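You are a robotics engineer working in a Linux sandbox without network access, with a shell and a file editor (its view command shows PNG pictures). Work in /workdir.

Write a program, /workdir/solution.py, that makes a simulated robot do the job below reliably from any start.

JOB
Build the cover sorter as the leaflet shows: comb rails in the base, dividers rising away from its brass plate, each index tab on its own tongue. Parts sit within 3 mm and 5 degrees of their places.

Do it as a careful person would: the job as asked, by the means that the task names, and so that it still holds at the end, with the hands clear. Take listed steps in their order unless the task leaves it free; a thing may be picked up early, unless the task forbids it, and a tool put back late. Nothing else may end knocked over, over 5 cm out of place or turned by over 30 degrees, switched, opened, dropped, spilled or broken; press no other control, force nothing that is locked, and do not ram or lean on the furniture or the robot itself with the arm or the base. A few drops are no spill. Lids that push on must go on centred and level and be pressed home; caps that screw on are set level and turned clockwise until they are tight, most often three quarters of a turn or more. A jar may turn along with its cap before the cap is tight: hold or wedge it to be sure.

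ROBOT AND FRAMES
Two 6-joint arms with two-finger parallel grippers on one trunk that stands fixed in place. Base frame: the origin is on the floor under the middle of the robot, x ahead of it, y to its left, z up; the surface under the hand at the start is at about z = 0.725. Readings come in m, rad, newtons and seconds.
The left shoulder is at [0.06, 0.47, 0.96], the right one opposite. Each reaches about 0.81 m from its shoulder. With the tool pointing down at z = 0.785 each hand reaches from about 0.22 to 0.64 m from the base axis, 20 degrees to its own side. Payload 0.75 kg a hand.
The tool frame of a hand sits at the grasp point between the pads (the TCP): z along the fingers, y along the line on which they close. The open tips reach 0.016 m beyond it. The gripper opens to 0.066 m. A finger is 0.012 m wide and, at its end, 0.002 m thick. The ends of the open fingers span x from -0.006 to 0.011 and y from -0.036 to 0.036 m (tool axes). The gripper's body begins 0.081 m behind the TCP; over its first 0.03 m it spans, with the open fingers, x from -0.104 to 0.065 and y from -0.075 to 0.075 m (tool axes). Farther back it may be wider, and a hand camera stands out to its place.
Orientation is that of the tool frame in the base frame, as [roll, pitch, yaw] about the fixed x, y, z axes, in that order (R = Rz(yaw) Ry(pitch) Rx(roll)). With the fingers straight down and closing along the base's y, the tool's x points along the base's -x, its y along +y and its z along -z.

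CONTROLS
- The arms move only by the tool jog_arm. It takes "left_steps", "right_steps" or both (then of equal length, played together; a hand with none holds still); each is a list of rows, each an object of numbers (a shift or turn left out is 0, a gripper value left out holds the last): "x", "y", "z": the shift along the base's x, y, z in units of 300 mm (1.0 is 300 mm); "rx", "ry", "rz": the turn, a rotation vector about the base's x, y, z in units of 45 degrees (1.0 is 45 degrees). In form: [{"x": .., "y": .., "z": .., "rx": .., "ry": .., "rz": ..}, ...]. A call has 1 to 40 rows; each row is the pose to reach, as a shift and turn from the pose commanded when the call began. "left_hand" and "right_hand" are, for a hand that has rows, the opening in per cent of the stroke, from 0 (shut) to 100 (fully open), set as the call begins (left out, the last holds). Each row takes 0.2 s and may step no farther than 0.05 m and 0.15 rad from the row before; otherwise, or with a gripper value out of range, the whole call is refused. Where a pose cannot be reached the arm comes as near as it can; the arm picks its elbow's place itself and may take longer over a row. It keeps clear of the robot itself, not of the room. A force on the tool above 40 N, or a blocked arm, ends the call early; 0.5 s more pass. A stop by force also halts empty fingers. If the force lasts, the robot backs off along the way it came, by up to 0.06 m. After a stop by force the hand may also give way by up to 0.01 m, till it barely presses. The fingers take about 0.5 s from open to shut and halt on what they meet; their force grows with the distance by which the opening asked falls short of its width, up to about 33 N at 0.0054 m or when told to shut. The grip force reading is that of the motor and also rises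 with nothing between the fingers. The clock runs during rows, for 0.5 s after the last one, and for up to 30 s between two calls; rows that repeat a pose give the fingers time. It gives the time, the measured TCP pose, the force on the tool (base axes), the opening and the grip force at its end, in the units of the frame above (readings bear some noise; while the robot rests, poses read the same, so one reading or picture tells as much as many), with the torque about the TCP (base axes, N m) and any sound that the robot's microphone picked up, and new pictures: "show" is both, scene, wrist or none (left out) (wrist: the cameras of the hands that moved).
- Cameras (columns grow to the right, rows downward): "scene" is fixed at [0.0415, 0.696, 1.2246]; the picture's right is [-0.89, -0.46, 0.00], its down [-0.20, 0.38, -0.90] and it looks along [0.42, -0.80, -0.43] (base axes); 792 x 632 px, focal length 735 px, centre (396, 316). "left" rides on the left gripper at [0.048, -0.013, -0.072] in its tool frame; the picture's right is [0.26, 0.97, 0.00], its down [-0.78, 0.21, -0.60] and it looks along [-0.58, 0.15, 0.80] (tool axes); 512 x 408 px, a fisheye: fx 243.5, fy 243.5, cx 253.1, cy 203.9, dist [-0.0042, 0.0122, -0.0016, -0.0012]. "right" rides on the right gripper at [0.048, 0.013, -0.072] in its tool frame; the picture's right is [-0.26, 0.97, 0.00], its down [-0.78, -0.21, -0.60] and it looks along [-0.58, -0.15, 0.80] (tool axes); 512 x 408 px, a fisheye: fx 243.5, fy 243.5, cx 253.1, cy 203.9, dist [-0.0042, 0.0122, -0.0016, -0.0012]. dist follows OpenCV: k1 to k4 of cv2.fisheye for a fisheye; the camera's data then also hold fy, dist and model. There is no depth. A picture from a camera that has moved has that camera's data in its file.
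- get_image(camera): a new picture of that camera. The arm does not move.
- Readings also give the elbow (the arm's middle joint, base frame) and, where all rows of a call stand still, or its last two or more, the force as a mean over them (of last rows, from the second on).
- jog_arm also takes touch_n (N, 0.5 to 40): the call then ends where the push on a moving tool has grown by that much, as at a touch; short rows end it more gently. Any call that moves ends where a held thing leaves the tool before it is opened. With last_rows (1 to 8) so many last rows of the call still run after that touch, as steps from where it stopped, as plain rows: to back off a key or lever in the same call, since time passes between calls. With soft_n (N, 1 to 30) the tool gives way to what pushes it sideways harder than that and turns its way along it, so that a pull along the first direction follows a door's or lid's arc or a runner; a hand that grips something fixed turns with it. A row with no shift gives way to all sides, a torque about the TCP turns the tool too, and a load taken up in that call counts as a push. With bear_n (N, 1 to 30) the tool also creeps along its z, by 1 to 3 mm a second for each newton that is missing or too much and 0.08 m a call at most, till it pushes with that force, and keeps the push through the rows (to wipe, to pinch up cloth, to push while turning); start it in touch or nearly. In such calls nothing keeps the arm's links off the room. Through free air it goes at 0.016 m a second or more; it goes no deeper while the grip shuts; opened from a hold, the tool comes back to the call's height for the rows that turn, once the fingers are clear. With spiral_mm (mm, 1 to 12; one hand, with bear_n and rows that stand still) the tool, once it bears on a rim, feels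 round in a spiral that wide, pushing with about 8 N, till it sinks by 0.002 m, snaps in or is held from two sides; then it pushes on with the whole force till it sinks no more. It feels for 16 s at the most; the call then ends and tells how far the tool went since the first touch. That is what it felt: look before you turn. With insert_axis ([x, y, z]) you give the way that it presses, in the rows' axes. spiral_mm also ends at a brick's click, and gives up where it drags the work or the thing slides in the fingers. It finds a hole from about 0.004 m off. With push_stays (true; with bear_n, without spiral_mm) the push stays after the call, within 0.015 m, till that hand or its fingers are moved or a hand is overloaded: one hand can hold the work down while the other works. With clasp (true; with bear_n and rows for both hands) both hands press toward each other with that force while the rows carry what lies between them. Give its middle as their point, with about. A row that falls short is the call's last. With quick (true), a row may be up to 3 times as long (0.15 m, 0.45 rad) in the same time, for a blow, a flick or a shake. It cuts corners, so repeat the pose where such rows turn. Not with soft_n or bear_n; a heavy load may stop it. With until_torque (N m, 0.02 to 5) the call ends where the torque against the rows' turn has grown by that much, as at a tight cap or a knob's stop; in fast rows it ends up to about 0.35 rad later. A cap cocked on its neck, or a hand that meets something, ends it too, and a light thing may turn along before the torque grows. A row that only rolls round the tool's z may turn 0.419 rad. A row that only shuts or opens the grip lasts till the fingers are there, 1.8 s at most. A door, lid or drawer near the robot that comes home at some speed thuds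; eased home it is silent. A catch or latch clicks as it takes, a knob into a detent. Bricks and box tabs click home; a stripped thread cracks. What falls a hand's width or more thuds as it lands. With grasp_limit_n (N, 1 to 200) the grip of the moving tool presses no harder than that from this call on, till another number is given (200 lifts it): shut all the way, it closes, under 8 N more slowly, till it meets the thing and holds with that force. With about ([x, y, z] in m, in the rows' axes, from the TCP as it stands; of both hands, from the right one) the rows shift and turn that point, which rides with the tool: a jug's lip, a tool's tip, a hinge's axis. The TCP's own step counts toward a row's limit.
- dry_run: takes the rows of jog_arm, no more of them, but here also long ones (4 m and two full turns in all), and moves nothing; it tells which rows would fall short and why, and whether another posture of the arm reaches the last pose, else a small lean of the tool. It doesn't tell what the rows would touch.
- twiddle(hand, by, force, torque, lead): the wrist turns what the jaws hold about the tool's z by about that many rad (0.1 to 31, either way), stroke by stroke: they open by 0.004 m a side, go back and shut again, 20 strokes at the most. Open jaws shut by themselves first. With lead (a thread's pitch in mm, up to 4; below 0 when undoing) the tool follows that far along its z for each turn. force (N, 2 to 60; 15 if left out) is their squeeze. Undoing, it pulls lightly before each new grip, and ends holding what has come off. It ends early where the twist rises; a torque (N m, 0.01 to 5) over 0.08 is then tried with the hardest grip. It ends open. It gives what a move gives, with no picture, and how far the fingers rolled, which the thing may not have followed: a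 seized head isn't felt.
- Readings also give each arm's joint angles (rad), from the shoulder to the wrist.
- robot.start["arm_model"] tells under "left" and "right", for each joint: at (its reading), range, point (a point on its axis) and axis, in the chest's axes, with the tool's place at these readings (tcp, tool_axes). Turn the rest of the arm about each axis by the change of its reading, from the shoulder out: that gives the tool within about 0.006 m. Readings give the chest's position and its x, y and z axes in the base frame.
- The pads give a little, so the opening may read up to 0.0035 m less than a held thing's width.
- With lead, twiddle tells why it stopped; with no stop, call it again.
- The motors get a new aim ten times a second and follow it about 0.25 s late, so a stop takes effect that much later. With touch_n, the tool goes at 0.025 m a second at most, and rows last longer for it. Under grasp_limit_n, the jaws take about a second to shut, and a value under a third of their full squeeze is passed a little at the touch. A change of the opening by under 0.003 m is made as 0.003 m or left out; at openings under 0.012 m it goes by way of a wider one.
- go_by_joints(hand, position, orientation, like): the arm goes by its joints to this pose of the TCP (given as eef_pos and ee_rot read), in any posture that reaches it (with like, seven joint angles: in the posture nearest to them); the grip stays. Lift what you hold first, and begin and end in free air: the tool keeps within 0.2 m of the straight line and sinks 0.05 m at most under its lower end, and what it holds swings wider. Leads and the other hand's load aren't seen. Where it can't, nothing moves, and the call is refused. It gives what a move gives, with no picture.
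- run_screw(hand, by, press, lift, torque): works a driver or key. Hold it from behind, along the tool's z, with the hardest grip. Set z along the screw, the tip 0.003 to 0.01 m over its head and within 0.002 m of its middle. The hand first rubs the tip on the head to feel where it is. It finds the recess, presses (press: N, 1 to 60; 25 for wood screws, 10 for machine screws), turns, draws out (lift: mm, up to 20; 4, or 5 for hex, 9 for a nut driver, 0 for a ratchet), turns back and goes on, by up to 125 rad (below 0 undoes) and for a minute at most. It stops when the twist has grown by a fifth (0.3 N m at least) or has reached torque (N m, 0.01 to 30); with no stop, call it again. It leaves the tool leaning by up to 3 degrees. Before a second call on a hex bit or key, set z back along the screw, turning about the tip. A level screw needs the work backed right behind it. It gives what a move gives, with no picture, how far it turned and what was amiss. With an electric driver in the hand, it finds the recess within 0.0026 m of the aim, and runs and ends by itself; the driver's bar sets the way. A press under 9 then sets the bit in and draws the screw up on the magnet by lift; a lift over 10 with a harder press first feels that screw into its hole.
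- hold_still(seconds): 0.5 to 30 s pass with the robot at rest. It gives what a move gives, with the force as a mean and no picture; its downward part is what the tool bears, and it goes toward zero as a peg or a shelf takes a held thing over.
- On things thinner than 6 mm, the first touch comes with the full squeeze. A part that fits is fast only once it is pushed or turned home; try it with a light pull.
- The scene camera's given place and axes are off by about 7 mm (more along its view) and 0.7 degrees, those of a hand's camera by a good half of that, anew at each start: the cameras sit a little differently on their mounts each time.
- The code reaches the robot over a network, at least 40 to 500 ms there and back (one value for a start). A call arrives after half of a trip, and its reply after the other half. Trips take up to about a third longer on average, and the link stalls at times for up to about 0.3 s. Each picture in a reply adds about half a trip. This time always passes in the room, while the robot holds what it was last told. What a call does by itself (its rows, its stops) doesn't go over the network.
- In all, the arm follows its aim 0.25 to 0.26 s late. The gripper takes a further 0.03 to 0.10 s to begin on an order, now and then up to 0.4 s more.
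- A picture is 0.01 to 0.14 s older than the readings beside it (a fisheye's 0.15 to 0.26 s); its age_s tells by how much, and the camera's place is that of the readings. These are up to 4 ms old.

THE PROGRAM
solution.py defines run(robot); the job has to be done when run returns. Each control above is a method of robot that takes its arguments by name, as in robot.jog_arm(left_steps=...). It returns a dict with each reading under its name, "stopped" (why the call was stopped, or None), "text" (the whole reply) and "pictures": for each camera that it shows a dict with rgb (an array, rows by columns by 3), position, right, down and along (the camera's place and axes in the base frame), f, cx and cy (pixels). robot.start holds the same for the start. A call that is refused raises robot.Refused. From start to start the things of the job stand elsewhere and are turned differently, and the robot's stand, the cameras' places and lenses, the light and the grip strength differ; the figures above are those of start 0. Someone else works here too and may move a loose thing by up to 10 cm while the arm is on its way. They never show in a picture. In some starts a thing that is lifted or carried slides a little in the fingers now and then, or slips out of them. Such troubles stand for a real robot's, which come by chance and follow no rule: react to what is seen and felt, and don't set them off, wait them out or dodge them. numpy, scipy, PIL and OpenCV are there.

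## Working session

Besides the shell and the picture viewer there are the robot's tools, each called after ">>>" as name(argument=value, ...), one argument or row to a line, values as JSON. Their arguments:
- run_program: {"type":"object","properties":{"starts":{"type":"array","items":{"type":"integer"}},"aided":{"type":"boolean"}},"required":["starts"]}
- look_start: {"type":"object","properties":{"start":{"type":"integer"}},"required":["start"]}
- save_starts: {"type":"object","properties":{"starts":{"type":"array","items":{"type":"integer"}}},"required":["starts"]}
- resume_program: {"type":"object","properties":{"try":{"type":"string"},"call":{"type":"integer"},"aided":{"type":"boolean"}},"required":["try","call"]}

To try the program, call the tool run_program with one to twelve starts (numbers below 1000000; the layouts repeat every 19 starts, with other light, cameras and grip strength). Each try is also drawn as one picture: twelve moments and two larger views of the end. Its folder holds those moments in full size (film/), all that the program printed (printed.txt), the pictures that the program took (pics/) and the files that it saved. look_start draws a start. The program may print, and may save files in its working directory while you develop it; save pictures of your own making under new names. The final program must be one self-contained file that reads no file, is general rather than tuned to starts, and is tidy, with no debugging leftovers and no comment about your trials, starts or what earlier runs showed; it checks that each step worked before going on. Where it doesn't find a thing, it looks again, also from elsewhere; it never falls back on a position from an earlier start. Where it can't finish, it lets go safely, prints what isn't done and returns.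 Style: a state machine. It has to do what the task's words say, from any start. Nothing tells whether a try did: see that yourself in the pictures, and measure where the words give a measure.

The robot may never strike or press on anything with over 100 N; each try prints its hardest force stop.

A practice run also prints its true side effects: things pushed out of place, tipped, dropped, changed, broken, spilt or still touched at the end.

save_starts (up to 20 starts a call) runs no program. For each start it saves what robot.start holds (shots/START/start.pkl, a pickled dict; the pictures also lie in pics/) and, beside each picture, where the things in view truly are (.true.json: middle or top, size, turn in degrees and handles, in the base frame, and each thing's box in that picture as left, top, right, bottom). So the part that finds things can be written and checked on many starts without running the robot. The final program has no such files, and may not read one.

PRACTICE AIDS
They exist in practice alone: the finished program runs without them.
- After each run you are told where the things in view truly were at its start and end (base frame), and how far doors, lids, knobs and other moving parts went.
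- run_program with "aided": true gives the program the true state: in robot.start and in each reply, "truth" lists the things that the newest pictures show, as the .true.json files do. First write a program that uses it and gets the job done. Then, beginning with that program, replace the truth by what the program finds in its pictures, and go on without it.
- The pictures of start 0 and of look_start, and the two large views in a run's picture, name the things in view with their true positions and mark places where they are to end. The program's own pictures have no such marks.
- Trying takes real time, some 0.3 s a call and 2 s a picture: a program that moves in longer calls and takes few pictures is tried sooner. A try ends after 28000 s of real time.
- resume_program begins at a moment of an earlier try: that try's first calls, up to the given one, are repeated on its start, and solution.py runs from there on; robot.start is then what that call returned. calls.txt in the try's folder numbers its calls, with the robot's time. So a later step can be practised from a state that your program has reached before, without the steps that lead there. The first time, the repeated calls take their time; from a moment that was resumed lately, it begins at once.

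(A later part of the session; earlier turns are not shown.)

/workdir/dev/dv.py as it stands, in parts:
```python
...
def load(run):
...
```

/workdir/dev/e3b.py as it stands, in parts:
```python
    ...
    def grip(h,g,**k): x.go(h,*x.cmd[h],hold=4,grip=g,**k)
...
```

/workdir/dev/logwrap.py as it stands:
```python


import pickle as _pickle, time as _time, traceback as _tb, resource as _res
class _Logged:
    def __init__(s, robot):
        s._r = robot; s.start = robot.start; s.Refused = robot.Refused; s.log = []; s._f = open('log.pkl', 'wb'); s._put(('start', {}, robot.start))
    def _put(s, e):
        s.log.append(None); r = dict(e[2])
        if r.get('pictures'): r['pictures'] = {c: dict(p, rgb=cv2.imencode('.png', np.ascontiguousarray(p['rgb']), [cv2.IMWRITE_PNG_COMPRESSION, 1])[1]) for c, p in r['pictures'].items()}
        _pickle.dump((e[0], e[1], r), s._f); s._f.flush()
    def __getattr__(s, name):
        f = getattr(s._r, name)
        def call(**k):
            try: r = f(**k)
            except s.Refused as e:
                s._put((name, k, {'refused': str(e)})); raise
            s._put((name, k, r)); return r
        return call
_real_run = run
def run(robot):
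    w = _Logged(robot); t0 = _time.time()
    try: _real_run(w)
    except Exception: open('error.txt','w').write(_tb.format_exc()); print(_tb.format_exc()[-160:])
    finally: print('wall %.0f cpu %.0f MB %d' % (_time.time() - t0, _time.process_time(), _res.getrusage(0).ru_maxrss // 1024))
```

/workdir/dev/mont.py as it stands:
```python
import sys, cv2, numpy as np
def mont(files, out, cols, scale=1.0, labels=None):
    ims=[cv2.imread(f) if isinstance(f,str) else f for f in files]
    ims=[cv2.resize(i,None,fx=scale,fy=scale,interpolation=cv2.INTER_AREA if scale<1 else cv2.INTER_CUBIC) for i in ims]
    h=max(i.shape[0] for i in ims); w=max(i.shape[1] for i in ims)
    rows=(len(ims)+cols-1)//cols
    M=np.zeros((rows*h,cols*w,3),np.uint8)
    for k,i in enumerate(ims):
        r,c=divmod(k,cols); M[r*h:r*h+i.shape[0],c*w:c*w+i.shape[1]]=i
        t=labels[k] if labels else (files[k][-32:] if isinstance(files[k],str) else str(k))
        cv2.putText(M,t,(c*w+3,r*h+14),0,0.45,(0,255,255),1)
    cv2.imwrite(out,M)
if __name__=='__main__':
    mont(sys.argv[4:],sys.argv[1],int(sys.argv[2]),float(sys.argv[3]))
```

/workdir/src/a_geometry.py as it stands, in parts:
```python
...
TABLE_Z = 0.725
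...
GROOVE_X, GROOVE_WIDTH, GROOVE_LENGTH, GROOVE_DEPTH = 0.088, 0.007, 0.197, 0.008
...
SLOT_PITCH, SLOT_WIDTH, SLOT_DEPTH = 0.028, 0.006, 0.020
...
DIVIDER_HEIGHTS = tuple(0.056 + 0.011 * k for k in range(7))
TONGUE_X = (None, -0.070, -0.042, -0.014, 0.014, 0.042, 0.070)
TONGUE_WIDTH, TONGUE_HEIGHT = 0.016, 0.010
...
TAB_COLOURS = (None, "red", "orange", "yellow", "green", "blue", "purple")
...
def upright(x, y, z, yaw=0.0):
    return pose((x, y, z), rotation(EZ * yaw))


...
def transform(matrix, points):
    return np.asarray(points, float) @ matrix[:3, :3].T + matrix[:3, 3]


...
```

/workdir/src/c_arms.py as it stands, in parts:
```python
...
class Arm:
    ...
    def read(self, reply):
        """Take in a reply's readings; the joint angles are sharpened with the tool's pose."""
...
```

```bash
cd /workdir && grep -A34 "TROUBLE" runs/014_start28/trace.txt | tail -28 | sed -E 's/railR[^ ]* //; s/drack[^ ]* //; s/rail:[^ ]* //g; s/d[14567]:[^ ]* //g' | cut -c1-170; cat > dev/stats.py <<'EOF'
# per-run summary of seating effort and estimate errors
import sys,re,glob,numpy as np
for d in sys.argv[1:]:
    T=open(d+'/trace.txt').read().split('\n'); rows=[]; name=None; errs=[]; flags=[]
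    for t in T:
        m=re.search(r'CHOOSE -> APPROACH (.*?) (left|right) grip.*home (\w+)',t)
        if m: name=m.group(1).replace('divider ','d').replace(' tab','').replace('comb ','')+m.group(2)[0].upper()+('' if m.group(3)=='True' else '~'); looks=0; mx=np.zeros(3); fl=''
        if 'look ->' in t:
            looks+=1; m=re.search(r'ERR\[(.*?)\]',t)
            if m: e=np.array(m.group(1).split(),float); mx=np.where(abs(e)>abs(mx),e,mx)
        if name and ' fit ' in t: fl+=''.join('!'+x for x in re.findall(r'(\w+)!',t))
        if 'RELEASE' in t or 'TROUBLE' in t and name: rows.append('%s:%d%s%s%s'%(name,looks,('(%.0f,%.0f,%.0f)'%tuple(mx)) if abs(mx).max()>2.2 else '',fl,' T' if 'TROUBLE' in t else ''))
    print(d.split('_')[-1],' '.join(rows))
EOF
python dev/stats.py runs/014_start{19,20,22,24,28,31}
```

```text
574 1541    look ->  [-1.9 0.9 31.3 31.3] yaw 4.3 sd [0.3 0.5 0.3 5.4 7.3 3.3] ERR[-0.4 -0.1 -0.6]
574 1541 CARRY -> SEAT tool off [0.7 -0.1 1.7] [0.5 -4.1 0.5] w 11.0
575 1545    bring  [0.0 -0.0 18.0] got [-0.8 -0.6 18.4 18.4] rot [-0.2 0.1 1.7]
576 1547       fit base:80/874+s82/706 d2:98/73+s95/65 d3:25/105+s55/79 red:93/60+s95/21 yellow:s97/37 orange:69/35
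576 1547    look ->  [-0.9 -1.0 17.9 17.9] yaw -4.3 sd [0.3 0.5 0.3 6.3 6.7 3.2] ERR[-0.6 -0.6 0.1]
577 1550    bring  [0.0 0.0 13.0] got [-0.7 -1.4 12.6 12.6] rot [1.7 -1.4 -0.7]
578 1552    bring  [0.0 0.0 13.0] got [-0.9 -1.5 13.5 13.5] rot [-2.2 3.4 2.6]
579 1553    bring  [0.0 0.0 13.0] got [-1.0 -1.4 13.7 13.7] rot [-2.2 3.5 2.5]
580 1555    bring  [0.0 0.0 13.0] got [-0.7 -1.1 13.9 13.9] rot [-2.2 3.2 -4.6]
581 1556    bring  [0.0 0.0 13.0] got [-0.4 -0.9 14.0 14.0] rot [-1.8 2.5 -4.7]
582 1559    steady [0.0 0.0 10.0] got [0.5 -0.6 9.4 9.4] rot [-2.4 -1.3 5.5]
583 1560    steady [0.0 -0.0 6.0] got [0.1 -1.8 9.5 9.5] rot [-7.4 1.1 -1.8]
584 1563    steady [0.0 0.0 3.0] got [-0.9 -2.5 9.4 9.4] rot [-10.1 6.2 -2.1]
586 1566       fit base:92/829+s90/687 d2:95/70+s94/65 d3:77/104+s93/72 red:91/62+s95/21 yellow:s100/37 orange:73/35
586 1566    look ->  [-1.7 -3.7 10.0 10.0] yaw -3.8 sd [0.3 0.1 0.4 3.8 7.0 3.2] ERR[-0.3 0.1 0.2]
587 1569    bring  [0.0 0.0 13.0] got [1.0 -2.1 14.1 14.1] rot [-3.2 0.0 -3.7]
588 1571    bring  [0.0 0.0 13.0] got [1.3 0.0 12.3 12.3] rot [1.2 1.3 5.0]
589 1572    bring  [0.0 0.0 13.0] got [-0.3 -2.2 15.2 15.2] rot [-5.7 3.6 1.9]
590 1574    bring  [0.0 0.0 13.0] got [0.6 0.4 12.0 12.0] rot [6.1 -2.2 2.5]
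591 1576    bring  [0.0 0.0 13.0] got [1.1 -0.6 11.7 11.7] rot [-4.0 -1.0 1.7]
592 1578    steady [0.0 0.0 7.7] got [0.2 1.4 7.4 7.4] rot [3.4 0.6 -1.2]
593 1579    steady [0.0 0.0 3.7] got [0.7 0.8 4.0 4.0] rot [2.9 -4.7 -2.0]
594 1581    steady [0.0 0.0 3.0] got [0.9 1.0 2.2 2.2] rot [4.5 -6.9 0.4]
595 1583    steady [0.0 0.0 -1.8] got [-0.1 -1.6 -0.5 -0.5] rot [-2.3 0.5 0.1]
596 1585    steady [0.0 0.0 -2.0] got [-0.3 -1.9 -0.6 -0.6] rot [-3.6 2.0 0.8]
597 1586       fit base:94/841+s90/663 d2:98/59+s95/65 d3:93/125+s94/58 red:93/100+s88/18 yellow:s100/37 orange:72/33
597 1586    look ->  [-0.6 -0.4 -0.5 -0.5] yaw 0.7 sd [0.3 0.1 0.3 3.4 7.4 3.1] ERR[-1.1 -0.0 -0.3]
597 1586 SEAT -> RELEASE 
start19 purpleL~:2(1,3,0)!purple!purple purpleL~:2(1,3,0)!purple!purple railL:4 railL:4 railL:6!rail!rail railL:6!rail!rail d7R:4!d7 d7R:4!d7!d7 d6R:4 d6R:4 d5R:4 d5R:4 d4R:4 d4R:4 d3R:4 d3R:4 d2R:4 d2R:4 d1R:4 d1R:4 greenL:3!base greenL:3!base blueL:3 blueL:3 purpleL:3!purple purpleL:3!purple redL:3 redL:3 orangeL:3 orangeL:3 yellowL:3(1,-3,-3)!yellow yellowL:3(1,-3,-3)!yellow
start20 railL~:4!rail railL~:4!rail railR:4!base railR:4!base railL:4!rail railL:4!rail d7R:4!base d7R:4!base d6R:4 d6R:4 d5R:4 d5R:4 d4R:4 d4R:4 d3R:4 d3R:4 d2R:4 d2R:4 d1R:4 d1R:4 greenL:3 greenL:3 blueL:3!blue blueL:3!blue purpleL:3!purple purpleL:3!purple!purple redL:3!red!red redL:3!red!red orangeL:3!orange!orange orangeL:3!orange!orange yellowL:3 yellowL:3
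start22 railL:4!rail!rail!rail railL:4!rail!rail!rail railL:4!rail!rail railL:4!rail!rail d7R:4 d7R:4 d6R:4 d6R:4 d5R:4!d5!d5 d5R:4!d5!d5 d4R:5(1,-1,3)!base d4R:5(1,-1,3)!base d3R:4!d3 d3R:4!d3 d2R:4!d2!d2!base d2R:4!d2!d2!base d1R:8!d1 d1R:8!d1 greenL:3!green greenL:3!green blueL:3!base blueL:3!base purpleL:3!purple purpleL:3!purple redL:3!red!red redL:3!red!red orangeL:6(-2,-1,3)!orange orangeL:6(-2,-1,3)!orange yellowL:5 yellowL:5
start24 redL~:2(4,2,-1) redL~:2(4,2,-1) railL:4 railL:4 railL:4 railL:4 d7R:4(3,-1,1) d7R:4(3,-1,1) d6R~:4!d6 d6R~:4!d6 d6L:4!d6 d6L:4!d6 d5R:4!d5!d5 d5R:4!d5!d5 d4R:4 d4R:4 d3R:4 d3R:4 d2R:4 d2R:4 d1R:4!d1 d1R:4!d1 greenL:3 greenL:3 blueL:3(-3,0,0) blueL:3(-3,0,0) purpleL~:0 T purpleL~:4(2,-4,-3)!purple purpleL~:4(2,-4,-3)!purple purpleR:3!purple!purple purpleR:3!purple!purple!purple redL:3!red redL:3!red orangeL:4!orange orangeL:4!orange yellowL:3 yellowL:3
start28 yellowL~:2 yellowL~:2 railL:4 railL:4 railL:4 railL:4 d7R:4!d7 d7R:4!d7 d6R:4 d6R:4 d5R:4!d5 d5R:4!d5!d5 d4R:4 d4R:4 d3R:4!d3 d3R:4!d3 d2R:4!d2 d2R:4!d2 d1R:4 d1R:4 greenL:3 greenL:3 blueL:3!blue blueL:3!blue purpleL:3!purple purpleL:3!purple redL:3 redL:3 orangeL:2 T orangeL:6 orangeL:6 yellowL:4(0,-2,-3)!yellow yellowL:4(0,-2,-3)!yellow
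start31 purpleL~:2(3,-3,1) purpleL~:2(3,-3,1) railL:6!rail railL:6!rail railL:4!rail railL:4!rail d7R:4 d7R:4!d7 d6R:5(-2,-0,1)!d6!base d6R:5(-2,-0,1)!d6!base d5R:4!d5!d5 d5R:4!d5!d5 d4R:4 d4R:4 d3R:4!d3 d3R:4!d3 d2R:4!d2 d2R:4!d2 d1R:0 T d1R:4 d1R:4 greenL:3!green greenL:3!green blueL:3!blue blueL:3!blue purpleL:3 purpleL:3 redL:3 redL:3!red orangeL:3!orange orangeL:3!orange yellowL:3 yellowL:3
```

```bash
cd /workdir && sed -i "s/if 'RELEASE' in t or 'TROUBLE' in t and name/if ' RELEASE ->' in t or 'TROUBLE' in t and name/" dev/stats.py && cat > dev/judge.py <<'EOF'
# final truth (last sightings in an aided log) against the nominal places on the true base
exec(open('/workdir/dev/dv.py').read())
def judge(things):
    base=[t for t in things if 'base' in t['name']][0]; out=[]; worst=0
    def nominal(B):
        N={('rail',s):(transform(B,(s*GROOVE_X,0,.036))) for s in(-1,1)}
        for k in range(7):
            H=DIVIDER_HEIGHTS[k]+(TONGUE_HEIGHT if k else 0); N['divider',k]=transform(B,(0,(k-3)*SLOT_PITCH,.02+H/2))
            if k: N[TAB_COLOURS[k],k]=transform(B,(TONGUE_X[k],(k-3)*SLOT_PITCH,.02+DIVIDER_HEIGHTS[k]+.013))
        return N
    best=None
    for dy in np.radians(np.linspace(-.6,.6,13)):
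        B=upright(*base['centre'][:2],TABLE_Z,np.radians(base['yaw'])+dy); rows=[]
        for (key,k),p in nominal(B).items():
            C=[t for t in things if key in t['name']]
            if not C: rows.append((99,key,k,0)); continue
            t=min(C,key=lambda t:np.linalg.norm(t['centre']-p)); rows.append((1000*np.linalg.norm(t['centre']-p),key,k,t.get('tilt',0)))
        s=sum(min(r[0],5)**2 for r in rows)
        if best is None or s<best[0]: best=(s,rows)
    rows=best[1]
    return ('OK ' if max(r[0] for r in rows)<3 else 'BAD ')+' '.join('%s%d:%.1f/%d'%(r[1][:3],r[2],r[0],r[3]) for r in sorted(rows,reverse=True)[:3])+' maxtilt %d'%max(r[3] for r in rows)
if __name__=='__main__':
  for run in sys.argv[1:]:
    L=load(run.split('/')[-1]); T={}
    for e in L[-12:]:
        for t in e[2].get('truth') or []:
            T[(t['name'],round(t['size'][2]*100),tuple(np.round(np.array(t['centre'])*50)) if 'rail' in t['name'] else 0)]=t
    print(run,judge(list(T.values())) if T else 'no truth'); del L
EOF
python dev/judge.py runs/014_start{19,20,22,24,28,31}; grep -h "RELEASE -> " runs/014_start{19,20,22,24,28,31}/trace.txt | grep rest | sed -E 's/.*rest \[(.*)\] \[(.*)\] ERR.*/\1 \2/' | awk '{r=$4<0?-$4:$4; if ($6<3000 && $6>-3000 && (r>18 || $1>1.2 || $1<-1.2 || $2>1.2||$2<-1.2)) print}' | head -20
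```

```text
runs/014_start19 OK gre4:1.8/0 yel3:1.3/0 div3:1.1/0 maxtilt 0
runs/014_start20 OK div0:1.2/0 div3:1.1/0 div6:1.0/0 maxtilt 0
runs/014_start22 OK div2:1.2/0 rai1:1.2/0 ora2:0.8/0 maxtilt 0
runs/014_start24 OK blu5:1.6/0 pur6:1.3/0 gre4:1.3/0 maxtilt 0
runs/014_start28 OK ora2:1.3/0 div5:1.2/0 div1:1.1/0 maxtilt 0
runs/014_start31 OK ora2:1.4/0 gre4:1.4/0 yel3:1.3/0 maxtilt 0
0.0 -0.5 -0.0 27.2 0.4 5.2
0.3 -1.5 -1.7 7.5 10.3 -7.6
-0.1 -1.2 0.1 26.2 -2.1 -0.8
0.1 -0.5 -0.0 -21.4 1.4 -0.3
0.3 -0.6 -0.0 26.6 6.4 1.9
0.0 -0.8 -0.0 -21.5 0.4 1.0
0.0 -1.6 0.5 -11.0 0.2 -1.5
```

```bash
cd /workdir && wc -l src/*.py && cat build.sh && ls dev runs | head -150
```

```text
   220 src/a_geometry.py
   148 src/b_pictures.py
   172 src/c_arms.py
   374 src/d_world.py
   105 src/e_motion.py
   133 src/f_finding.py
   237 src/g_planning.py
   152 src/h_kit.py
   149 src/i_station.py
   157 src/j_scout.py
   110 src/k_seating.py
   249 src/l_builder.py
  2206 total
#!/bin/bash
# usage: build.sh [experiment files...]  (with logging wrapper) | build.sh final
cd /workdir
if [ "$1" = final ]; then cat src/*.py > solution.py; else cat src/*.py "$@" dev/logwrap.py > solution.py; fi
python -c "compile(open('solution.py').read(),'solution.py','exec')"
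dev:
ML0.npy
a.png
a1.py
a10.py
a11.py
a12.py
a13.py
a14.py
a2.py
a3.py
a4.py
a5.py
a6.py
a7.py
a8.py
a9.py
b.png
body.pkl
dv.py
e1.py
e2.py
e3.py
e3b.py
e4.py
e5.py
e6.py
e7.py
e8.py
e9.py
ed.py
fing.pkl
judge.py
k003.pkl
k008.pkl
k008b.pkl
kin.py
lay.py
logwrap.py
m1.png
m2.png
mont.py
p1.py
p2.py
p3.py
plot.py
replay.py
rp.py
rs.py
slips.py
stats.py
t1.py
t10.py
t11.py
t12.py
t13.py
t14.py
t15.py
t2.py
t20.py
t21.py
t3.py
t4.py
t5.py
t6.py
t7.py
t8.py
t9.py
trace.py
v0.py
v1.py
xlib.py

runs:
002_start1
003_start0
004_start0
005_start0
006_start0
007_start0
007_start5
008_start1
008_start10
008_start11
008_start13
008_start14
008_start16
008_start17
008_start18
008_start3
008_start5
008_start7
008_start9
009_start0
010_start0
011_start1
011_start4
011_start6
011_start7
012_start0
013_start1
013_start10
013_start11
013_start3
013_start4
013_start9
014_start19
014_start20
014_start21
014_start22
014_start24
014_start25
014_start26
014_start27
014_start28
014_start29
014_start31
014_start32
```

```bash
cd /workdir && cat src/a_geometry.py src/b_pictures.py
```

```text
from collections import Counter
from contextlib import contextmanager
from enum import Enum, auto
from functools import partial
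from itertools import product

import cv2
import numpy as np
from scipy.spatial import cKDTree
from scipy.spatial.transform import Rotation

# --------------------------------------------------------------------------------------
# The kit (metres). A part's frame stands at the middle of its foot, x along it, z up.
# The base's x points to the right and its y away from the brass plate.
# --------------------------------------------------------------------------------------
TABLE_Z = 0.725
BASE_SIZE = (0.210, 0.220, 0.020)
GROOVE_X, GROOVE_WIDTH, GROOVE_LENGTH, GROOVE_DEPTH = 0.088, 0.007, 0.197, 0.008
RAIL_SIZE = (0.196, 0.006, 0.048)
SLOT_PITCH, SLOT_WIDTH, SLOT_DEPTH = 0.028, 0.006, 0.020
DIVIDER_LENGTH, DIVIDER_THICKNESS, NOTCH_WIDTH = 0.204, 0.005, 0.007
DIVIDER_HEIGHTS = tuple(0.056 + 0.011 * k for k in range(7))
TONGUE_X = (None, -0.070, -0.042, -0.014, 0.014, 0.042, 0.070)
TONGUE_WIDTH, TONGUE_HEIGHT = 0.016, 0.010
TAB_SIZE = (0.032, 0.012, 0.026)
TAB_COLOURS = (None, "red", "orange", "yellow", "green", "blue", "purple")
RACK_FLOOR = 0.010
RAIL_RACK_SIZE, RAIL_RACK_PITCH = (0.150, 0.084, 0.022), 0.044
DIVIDER_RACK_SIZE, DIVIDER_RACK_PITCH = (0.130, 0.268, 0.024), 0.038
RACK_ORDER = (1, 0, 4, 2, 6, 3, 5)

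EX, EY, EZ = np.eye(3)


# --------------------------------------------------------------------------------------
# Poses
# --------------------------------------------------------------------------------------
def rotation(vector):
    """The rotation matrix of a rotation vector."""
    return cv2.Rodrigues(np.asarray(vector, float))[0]


def rotation_vector(matrix):
    return Rotation.from_matrix(matrix[:3, :3]).as_rotvec()


def pose(position=(0, 0, 0), turn=None):
    """A 4 x 4 pose from a position and a rotation matrix."""
    matrix = np.eye(4)
    matrix[:3, 3] = position
    if turn is not None:
        matrix[:3, :3] = turn
    return matrix


def upright(x, y, z, yaw=0.0):
    return pose((x, y, z), rotation(EZ * yaw))


def nudge(change):
    """The pose of a small shift and rotation vector."""
    return pose(change[:3], rotation(change[3:]))


def inverse(matrix):
    return pose(-matrix[:3, :3].T @ matrix[:3, 3], matrix[:3, :3].T)


def transform(matrix, points):
    return np.asarray(points, float) @ matrix[:3, :3].T + matrix[:3, 3]


def transform_by_each(matrices, points):
    return points @ np.swapaxes(matrices[:, :3, :3], 1, 2) + matrices[:, None, :3, 3]


def yaw_of(matrix):
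    return np.arctan2(matrix[1, 0], matrix[0, 0])


def wrap(angle, period=2 * np.pi):
    return (angle + period / 2) % period - period / 2


def turn_between(a, b):
    return np.arccos(np.clip((np.trace(a[:3, :3].T @ b[:3, :3]) - 1) / 2, -1, 1))


def between(start, end, longest_shift, longest_turn):
    """Evenly spaced poses on the straight way from one pose to another, without the first."""
    shift, turn = end[:3, 3] - start[:3, 3], rotation_vector(end[:3, :3] @ start[:3, :3].T)
    count = 1 + int(max(np.linalg.norm(shift) / longest_shift, np.linalg.norm(turn) / longest_turn))
    return [pose(start[:3, 3] + shift * part, rotation(turn * part) @ start[:3, :3])
            for part in np.arange(1, count + 1) / count]


def frame_twists(matrix):
    """Columns: the world twists of shifts along and turns about a frame's own axes."""
    axes = matrix[:3, :3]
    return np.block([[axes, np.cross(matrix[:3, 3], axes.T).T], [np.zeros((3, 3)), axes]])


# --------------------------------------------------------------------------------------
# Shapes: points on the edges, to match with pictures, and boxes, to know what hides what
# --------------------------------------------------------------------------------------
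class Shape:
    def __init__(self):
        self.rows = []
        self.boxes = []

    def add_edge(self, start, end, normal_a, normal_b):
        """Points 1 mm apart; 'stride' is the spacing at which a point is still used."""
        start, end = np.array(start, float), np.array(end, float)
        length = np.linalg.norm(end - start)
        count = max(1, int(length / 0.001) - 1)
        for index in range(count):
            away = abs(index - count // 2)
            stride = 0.001 * (away & -away) if away else length
            point = start + (end - start) * (index + 1) / (count + 1)
            self.rows.append(np.r_[point, (end - start) / length, normal_a, normal_b, stride])

    def add_solid(self, low, high):
        self.boxes.append((low, high))

    def add_block(self, size):
        low, high = np.multiply(size, (-0.5, -0.5, 0)), np.multiply(size, (0.5, 0.5, 1))
        self.add_solid(low, high)
        self.add_outline([(low[0], 0), (high[0], 0), (high[0], high[2]), (low[0], high[2])], size[1])

    def add_outline(self, corners, thickness):
        """The edges of a plate whose outline runs anticlockwise in x and z."""
        corners = np.array([(x, 0, z) for x, z in corners])
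        sides = np.roll(corners, -1, axis=0) - corners
        normals = np.cross(EY, sides / np.linalg.norm(sides, axis=1, keepdims=True))
        half = EY * thickness / 2
        for k, (corner, side, normal) in enumerate(zip(corners, sides, normals)):
            self.add_edge(corner + half, corner + side + half, normal, EY)
            self.add_edge(corner - half, corner + side - half, normal, -EY)
            if normals[k - 1] @ side < 0:
                self.add_edge(corner - half, corner + half, normals[k - 1], normal)

    def finish(self):
        rows = np.array(self.rows).reshape(-1, 13)
        self.points, self.directions = rows[:, 0:3], rows[:, 3:6]
        self.normals_a, self.normals_b, self.strides = rows[:, 6:9], rows[:, 9:12], rows[:, 12]
        self.boxes = np.array(self.boxes, float).reshape(-1, 2, 3)
        corners = np.r_[self.points, self.boxes.reshape(-1, 3)]
        self.bounds = np.array([corners.min(axis=0), corners.max(axis=0)])
        return self

    def hides(self, eye, points):
        """Which of the points lie behind one of the boxes (all in the shape's frame)."""
        rays = points - eye
        rays = np.where(np.abs(rays) < 1e-9, 1e-9, rays)[:, None]
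        hidden = np.ones(len(points), bool)
        for boxes in (self.bounds[None], self.boxes):
            near, far = (boxes[:, 0] + 2e-4 - eye) / rays[hidden], (boxes[:, 1] - 2e-4 - eye) / rays[hidden]
            enter, leave = np.minimum(near, far).max(axis=2), np.maximum(near, far).min(axis=2)
            hidden[hidden] = ((enter < leave) & (enter < 1) & (leave > 0)).any(axis=1)
        return hidden

    def distance(self, points, within):
        """How far outside the boxes the points lie, as far as that is less than 'within'."""
        distance = np.full(points.shape[:-1], within)
        near = ((points > self.bounds[0] - within) & (points < self.bounds[1] + within)).all(axis=-1)
        outside = np.abs(points[near][:, None] - self.boxes.mean(axis=1)) - np.ptp(self.boxes, axis=1) / 2
        apart = np.linalg.norm(np.maximum(outside, 0), axis=2) + np.minimum(outside.max(axis=2), 0)
        distance[near] = np.minimum(within, apart.min(axis=1))
        return distance


def block_shape(size):
    shape = Shape()
    shape.add_block(size)
    return shape.finish()


def base_shape():
    shape = Shape()
    shape.add_block(BASE_SIZE)
    across, along = EX * GROOVE_WIDTH / 2, EY * GROOVE_LENGTH / 2
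    for x in (-GROOVE_X, GROOVE_X):
        middle = np.array([x, 0, BASE_SIZE[2]])
        for sign in (-1, 1):
            shape.add_edge(middle + sign * across - along, middle + sign * across + along, EZ, -sign * EX)
            shape.add_edge(middle + sign * along - across, middle + sign * along + across, EZ, -sign * EY)
    return shape.finish()


def rail_shape():
    shape = Shape()
    end, half, top = RAIL_SIZE[0] / 2, RAIL_SIZE[1] / 2, RAIL_SIZE[2]
    floor = top - SLOT_DEPTH
    corners, tooth_end = [(-end, 0), (end, 0), (end, top)], end
    for k in range(3, -4, -1):
        right, left = k * SLOT_PITCH + SLOT_WIDTH / 2, k * SLOT_PITCH - SLOT_WIDTH / 2
        corners += [(right, top), (right, floor), (left, floor), (left, top)]
        shape.add_solid((right, -half, 0), (tooth_end, half, top))
        tooth_end = left
    shape.add_solid((-end, -half, 0), (tooth_end, half, top))
    shape.add_solid((-end, -half, 0), (end, half, floor))
    shape.add_outline(corners + [(-end, top)], RAIL_SIZE[1])
    return shape.finish()


def divider_shape(rank):
    shape = Shape()
    end, half, top = DIVIDER_LENGTH / 2, DIVIDER_THICKNESS / 2, DIVIDER_HEIGHTS[rank]
    inner, outer = GROOVE_X - NOTCH_WIDTH / 2, GROOVE_X + NOTCH_WIDTH / 2
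    corners = [(-end, 0), (-outer, 0), (-outer, SLOT_DEPTH), (-inner, SLOT_DEPTH), (-inner, 0),
               (inner, 0), (inner, SLOT_DEPTH), (outer, SLOT_DEPTH), (outer, 0), (end, 0), (end, top)]
    for left, right, foot in ((-end, end, SLOT_DEPTH), (-end, -outer, 0), (-inner, inner, 0), (outer, end, 0)):
        shape.add_solid((left, -half, foot), (right, half, top))
    if TONGUE_X[rank] is not None:
        left, right = TONGUE_X[rank] - TONGUE_WIDTH / 2, TONGUE_X[rank] + TONGUE_WIDTH / 2
        tip = top + TONGUE_HEIGHT
        corners += [(right, top), (right, tip), (left, tip), (left, top)]
        shape.add_solid((left, -half, SLOT_DEPTH), (right, half, tip))
    shape.add_outline(corners + [(-end, top)], DIVIDER_THICKNESS)
    return shape.finish()


# --------------------------------------------------------------------------------------
# Pictures
# --------------------------------------------------------------------------------------
# Each colour runs from a pale to a deep tint: log(red / green) and log(blue / green), less the table's.
TINTS = {
    "red": ((0.70, 0.06), (1.20, 0.02)), "orange": ((0.50, -0.40), (0.72, -0.85)),
    "yellow": ((0.15, -0.36), (0.33, -1.20)), "green": ((-0.22, -0.17), (-0.42, -0.30)),
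    "blue": ((-0.08, 0.40), (-0.28, 0.55)), "purple": ((0.33, 0.45), (0.53, 0.68)),
    "table": ((-0.02, 0.00), (0.02, -0.01)), "walnut": ((0.24, 0.10), (0.48, -0.12)),
    "cherry": ((0.46, -0.10), (0.80, -0.42)), "plywood": ((0.20, -0.05), (0.37, -0.30)),
}


class Picture:
    """One picture with its lens and the maps that the matching works on."""

    DIRECTIONS = 8

    def __init__(self, data):
        self.rgb = np.ascontiguousarray(data["rgb"])
        self.focal = np.array([data["f"], data.get("fy", data["f"])])
        self.centre = np.array([data["cx"], data["cy"]])
        self.distortion = np.array(data["dist"]) if "dist" in data else None
        axes = np.array([data["right"], data["down"], data["along"]]).T
        self.given_pose = pose(data["position"], Rotation.from_matrix(axes).as_matrix())
        self.height, self.width = self.rgb.shape[:2]
        self.smooth = cv2.GaussianBlur(self.rgb.astype(np.float32), (0, 0), 0.6)
        red, green, blue = cv2.split(self.smooth)
        self.features = cv2.merge([(red + green + blue) / 3, 1.6 * (red - green), 0.8 * (green - blue)])
        self.usable = np.zeros((self.height, self.width), np.uint8)
        self.usable[3:-3, 3:-3] = 1
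        if self.distortion is not None:
            rows, columns = np.ogrid[:self.height, :self.width]
            self.usable[np.hypot(columns - self.centre[0], rows - self.centre[1]) > 1.03 * self.focal[0]] = 0
        self.spread = 1.5 if self.distortion is None else 0.9
        self.eye = self.given_pose
        self._distances = self._tints = None

    def blot(self, pieces, margin):
        """Leave out what lies within a margin (pixels) of some convex pieces, given in the camera's frame."""
        covered = np.zeros_like(self.usable)
        for corners in pieces:
            if self.distortion is None:
                corners = np.maximum(corners, (-np.inf, -np.inf, 0.03))
            cv2.fillConvexPoly(covered, np.rint(cv2.convexHull(self.project(corners).astype(np.float32))).astype(np.int32), 1)
        self.usable[cv2.dilate(covered, np.ones((2 * margin + 1,) * 2, np.uint8)) > 0] = 0

    def tints(self):
        if self._tints is None:
            logs = np.log(self.smooth + 8)
            tints = logs[..., ::2] - logs[..., 1:2]
            greenish = tints[(self.usable > 0) & (tints.max(axis=2) < -0.02)]
            self._tints = tints - (np.median(greenish, axis=0) if len(greenish) > 3000 else np.float32(-0.14))
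        return self._tints

    def likeness(self, colour, pixels):
        """How well (0 to 1) the pixels fit a colour."""
        pale, deep = np.array(TINTS[colour], np.float32)
        off, span = self.lookup(self.tints(), pixels) - pale, deep - pale
        off -= np.clip(off @ span / (span @ span), 0, 1)[..., None] * span
        return np.exp(-(off ** 2).sum(axis=-1) / (2 * 0.08 ** 2))

    def view(self, points, hiders=()):
        """The pixels of points in the room, and which of them can be seen."""
        pixels = self.project(transform(inverse(self.eye), points))
        seen = self.lookup(self.usable, pixels) > 0
        for hider in hiders:
            into = inverse(hider.pose())
            seen[seen] = ~hider.shape.hides(transform(into, self.eye[:3, 3]), transform(into, points[seen]))
        return pixels, seen

    def _bend(self, angle):
        return np.polyval(np.r_[self.distortion[::-1], 1], angle * angle)

    def project(self, points):
        """Pixels of points given in the camera's frame."""
        if self.distortion is None:
            scale = 1 / np.maximum(points[..., 2], 1e-4)
        else:
            radius = np.hypot(points[..., 0], points[..., 1]) + 1e-12
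            angle = np.minimum(np.arctan2(radius, points[..., 2]), 1.6)
            scale = angle * self._bend(angle) / radius
        return self.centre + self.focal * points[..., :2] * scale[..., None]

    def rays(self, pixels):
        """Directions, in the camera's frame, in which pixels look."""
        flat = (np.asarray(pixels, float) - self.centre) / self.focal
        radius = np.linalg.norm(flat, axis=-1, keepdims=True) + 1e-12
        angle = np.arctan(radius)
        if self.distortion is not None:
            for _ in range(6):
                angle = radius / self._bend(angle)
        return np.concatenate([flat / radius * np.sin(angle), np.cos(angle)], axis=-1)

    def lookup(self, image, pixels):
        """The nearest pixel's value; the picture's border stands for what lies outside."""
        columns = np.clip(np.rint(pixels[..., 0]).astype(int), 0, self.width - 1)
        rows = np.clip(np.rint(pixels[..., 1]).astype(int), 0, self.height - 1)
        return image[rows, columns]

    @staticmethod
    def sample(image, pixels):
        pixels = pixels.astype(np.float32)
        return cv2.remap(image, pixels[..., 0], pixels[..., 1], cv2.INTER_LINEAR, borderMode=cv2.BORDER_REPLICATE)

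    def edge_distances(self):
        """For each direction of an edge's normal, the distance to the nearest such edge."""
        if self._distances is None:
            gx = cv2.Sobel(self.features, cv2.CV_32F, 1, 0, scale=1 / 8)
            gy = cv2.Sobel(self.features, cv2.CV_32F, 0, 1, scale=1 / 8)
            xx, xy, yy = (cv2.GaussianBlur((a * b).sum(axis=2), (0, 0), 0.7) for a, b in ((gx, gx), (gx, gy), (gy, gy)))
            angle = 0.5 * np.arctan2(2 * xy, xx - yy)
            normal = np.dstack([np.cos(angle), np.sin(angle)])
            slope = np.linalg.norm(gx * normal[..., :1] + gy * normal[..., 1:], axis=2)
            grid = np.dstack(np.meshgrid(np.arange(self.width), np.arange(self.height)))
            crest = (slope >= self.sample(slope, grid + normal)) & (slope >= self.sample(slope, grid - normal))
            crest &= (slope > 0.035 * (self.features[..., 0] + 40)) & (self.usable > 0)
            step = np.pi / self.DIRECTIONS
            self._distances = np.array([
                cv2.distanceTransform((~(crest & (np.abs(wrap(angle - k * step, np.pi)) < step))).astype(np.uint8),
                                      cv2.DIST_L2, 3) for k in range(self.DIRECTIONS)])
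        return self._distances

    def edge_distance(self, pixels, normals):
        """How far each pixel is from an edge with such a normal."""
        turn = np.arctan2(normals[..., 1], normals[..., 0])
        direction = np.rint(turn * self.DIRECTIONS / np.pi).astype(int) % self.DIRECTIONS
        columns = np.clip(np.rint(pixels[..., 0]).astype(int), 0, self.width - 1)
        rows = np.clip(np.rint(pixels[..., 1]).astype(int), 0, self.height - 1)
        return self.edge_distances()[direction, rows, columns]

    def find_edges(self, pixels, normals, reach):
        """Along each normal, the offset of the likeliest edge and how clear it is (0 to 1)."""
        offsets = np.arange(-reach - 1, reach + 1.01, 0.5)
        line = pixels[:, None] + offsets[None, :, None] * normals[:, None]
        aside = normals[:, None, ::-1] * (-1, 1)
        profile = sum(self.sample(self.features, line + k * aside) for k in (-1, 0, 1)) / 3
        slope = np.linalg.norm(profile[:, 2:] - profile[:, :-2], axis=2)
        before, middle, after = slope[:, :-2], slope[:, 1:-1], slope[:, 2:]
        contrast = middle / (profile[:, 2:-2, 0] + 40)
        offsets = offsets[2:-2]
        score = ((middle >= before) & (middle > after)) * np.minimum(contrast, 0.15) * np.exp(-(offsets / reach) ** 2)
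        best = (np.arange(len(pixels)), score.argmax(axis=1))
        curvature = np.minimum(before[best] - 2 * middle[best] + after[best], -1e-6)
        offset = offsets[best[1]] + np.clip(0.25 * (before[best] - after[best]) / curvature, -0.3, 0.3)
        return offset, (score[best] > 0) * np.clip((contrast[best] - 0.02) / 0.05, 0, 1)
```

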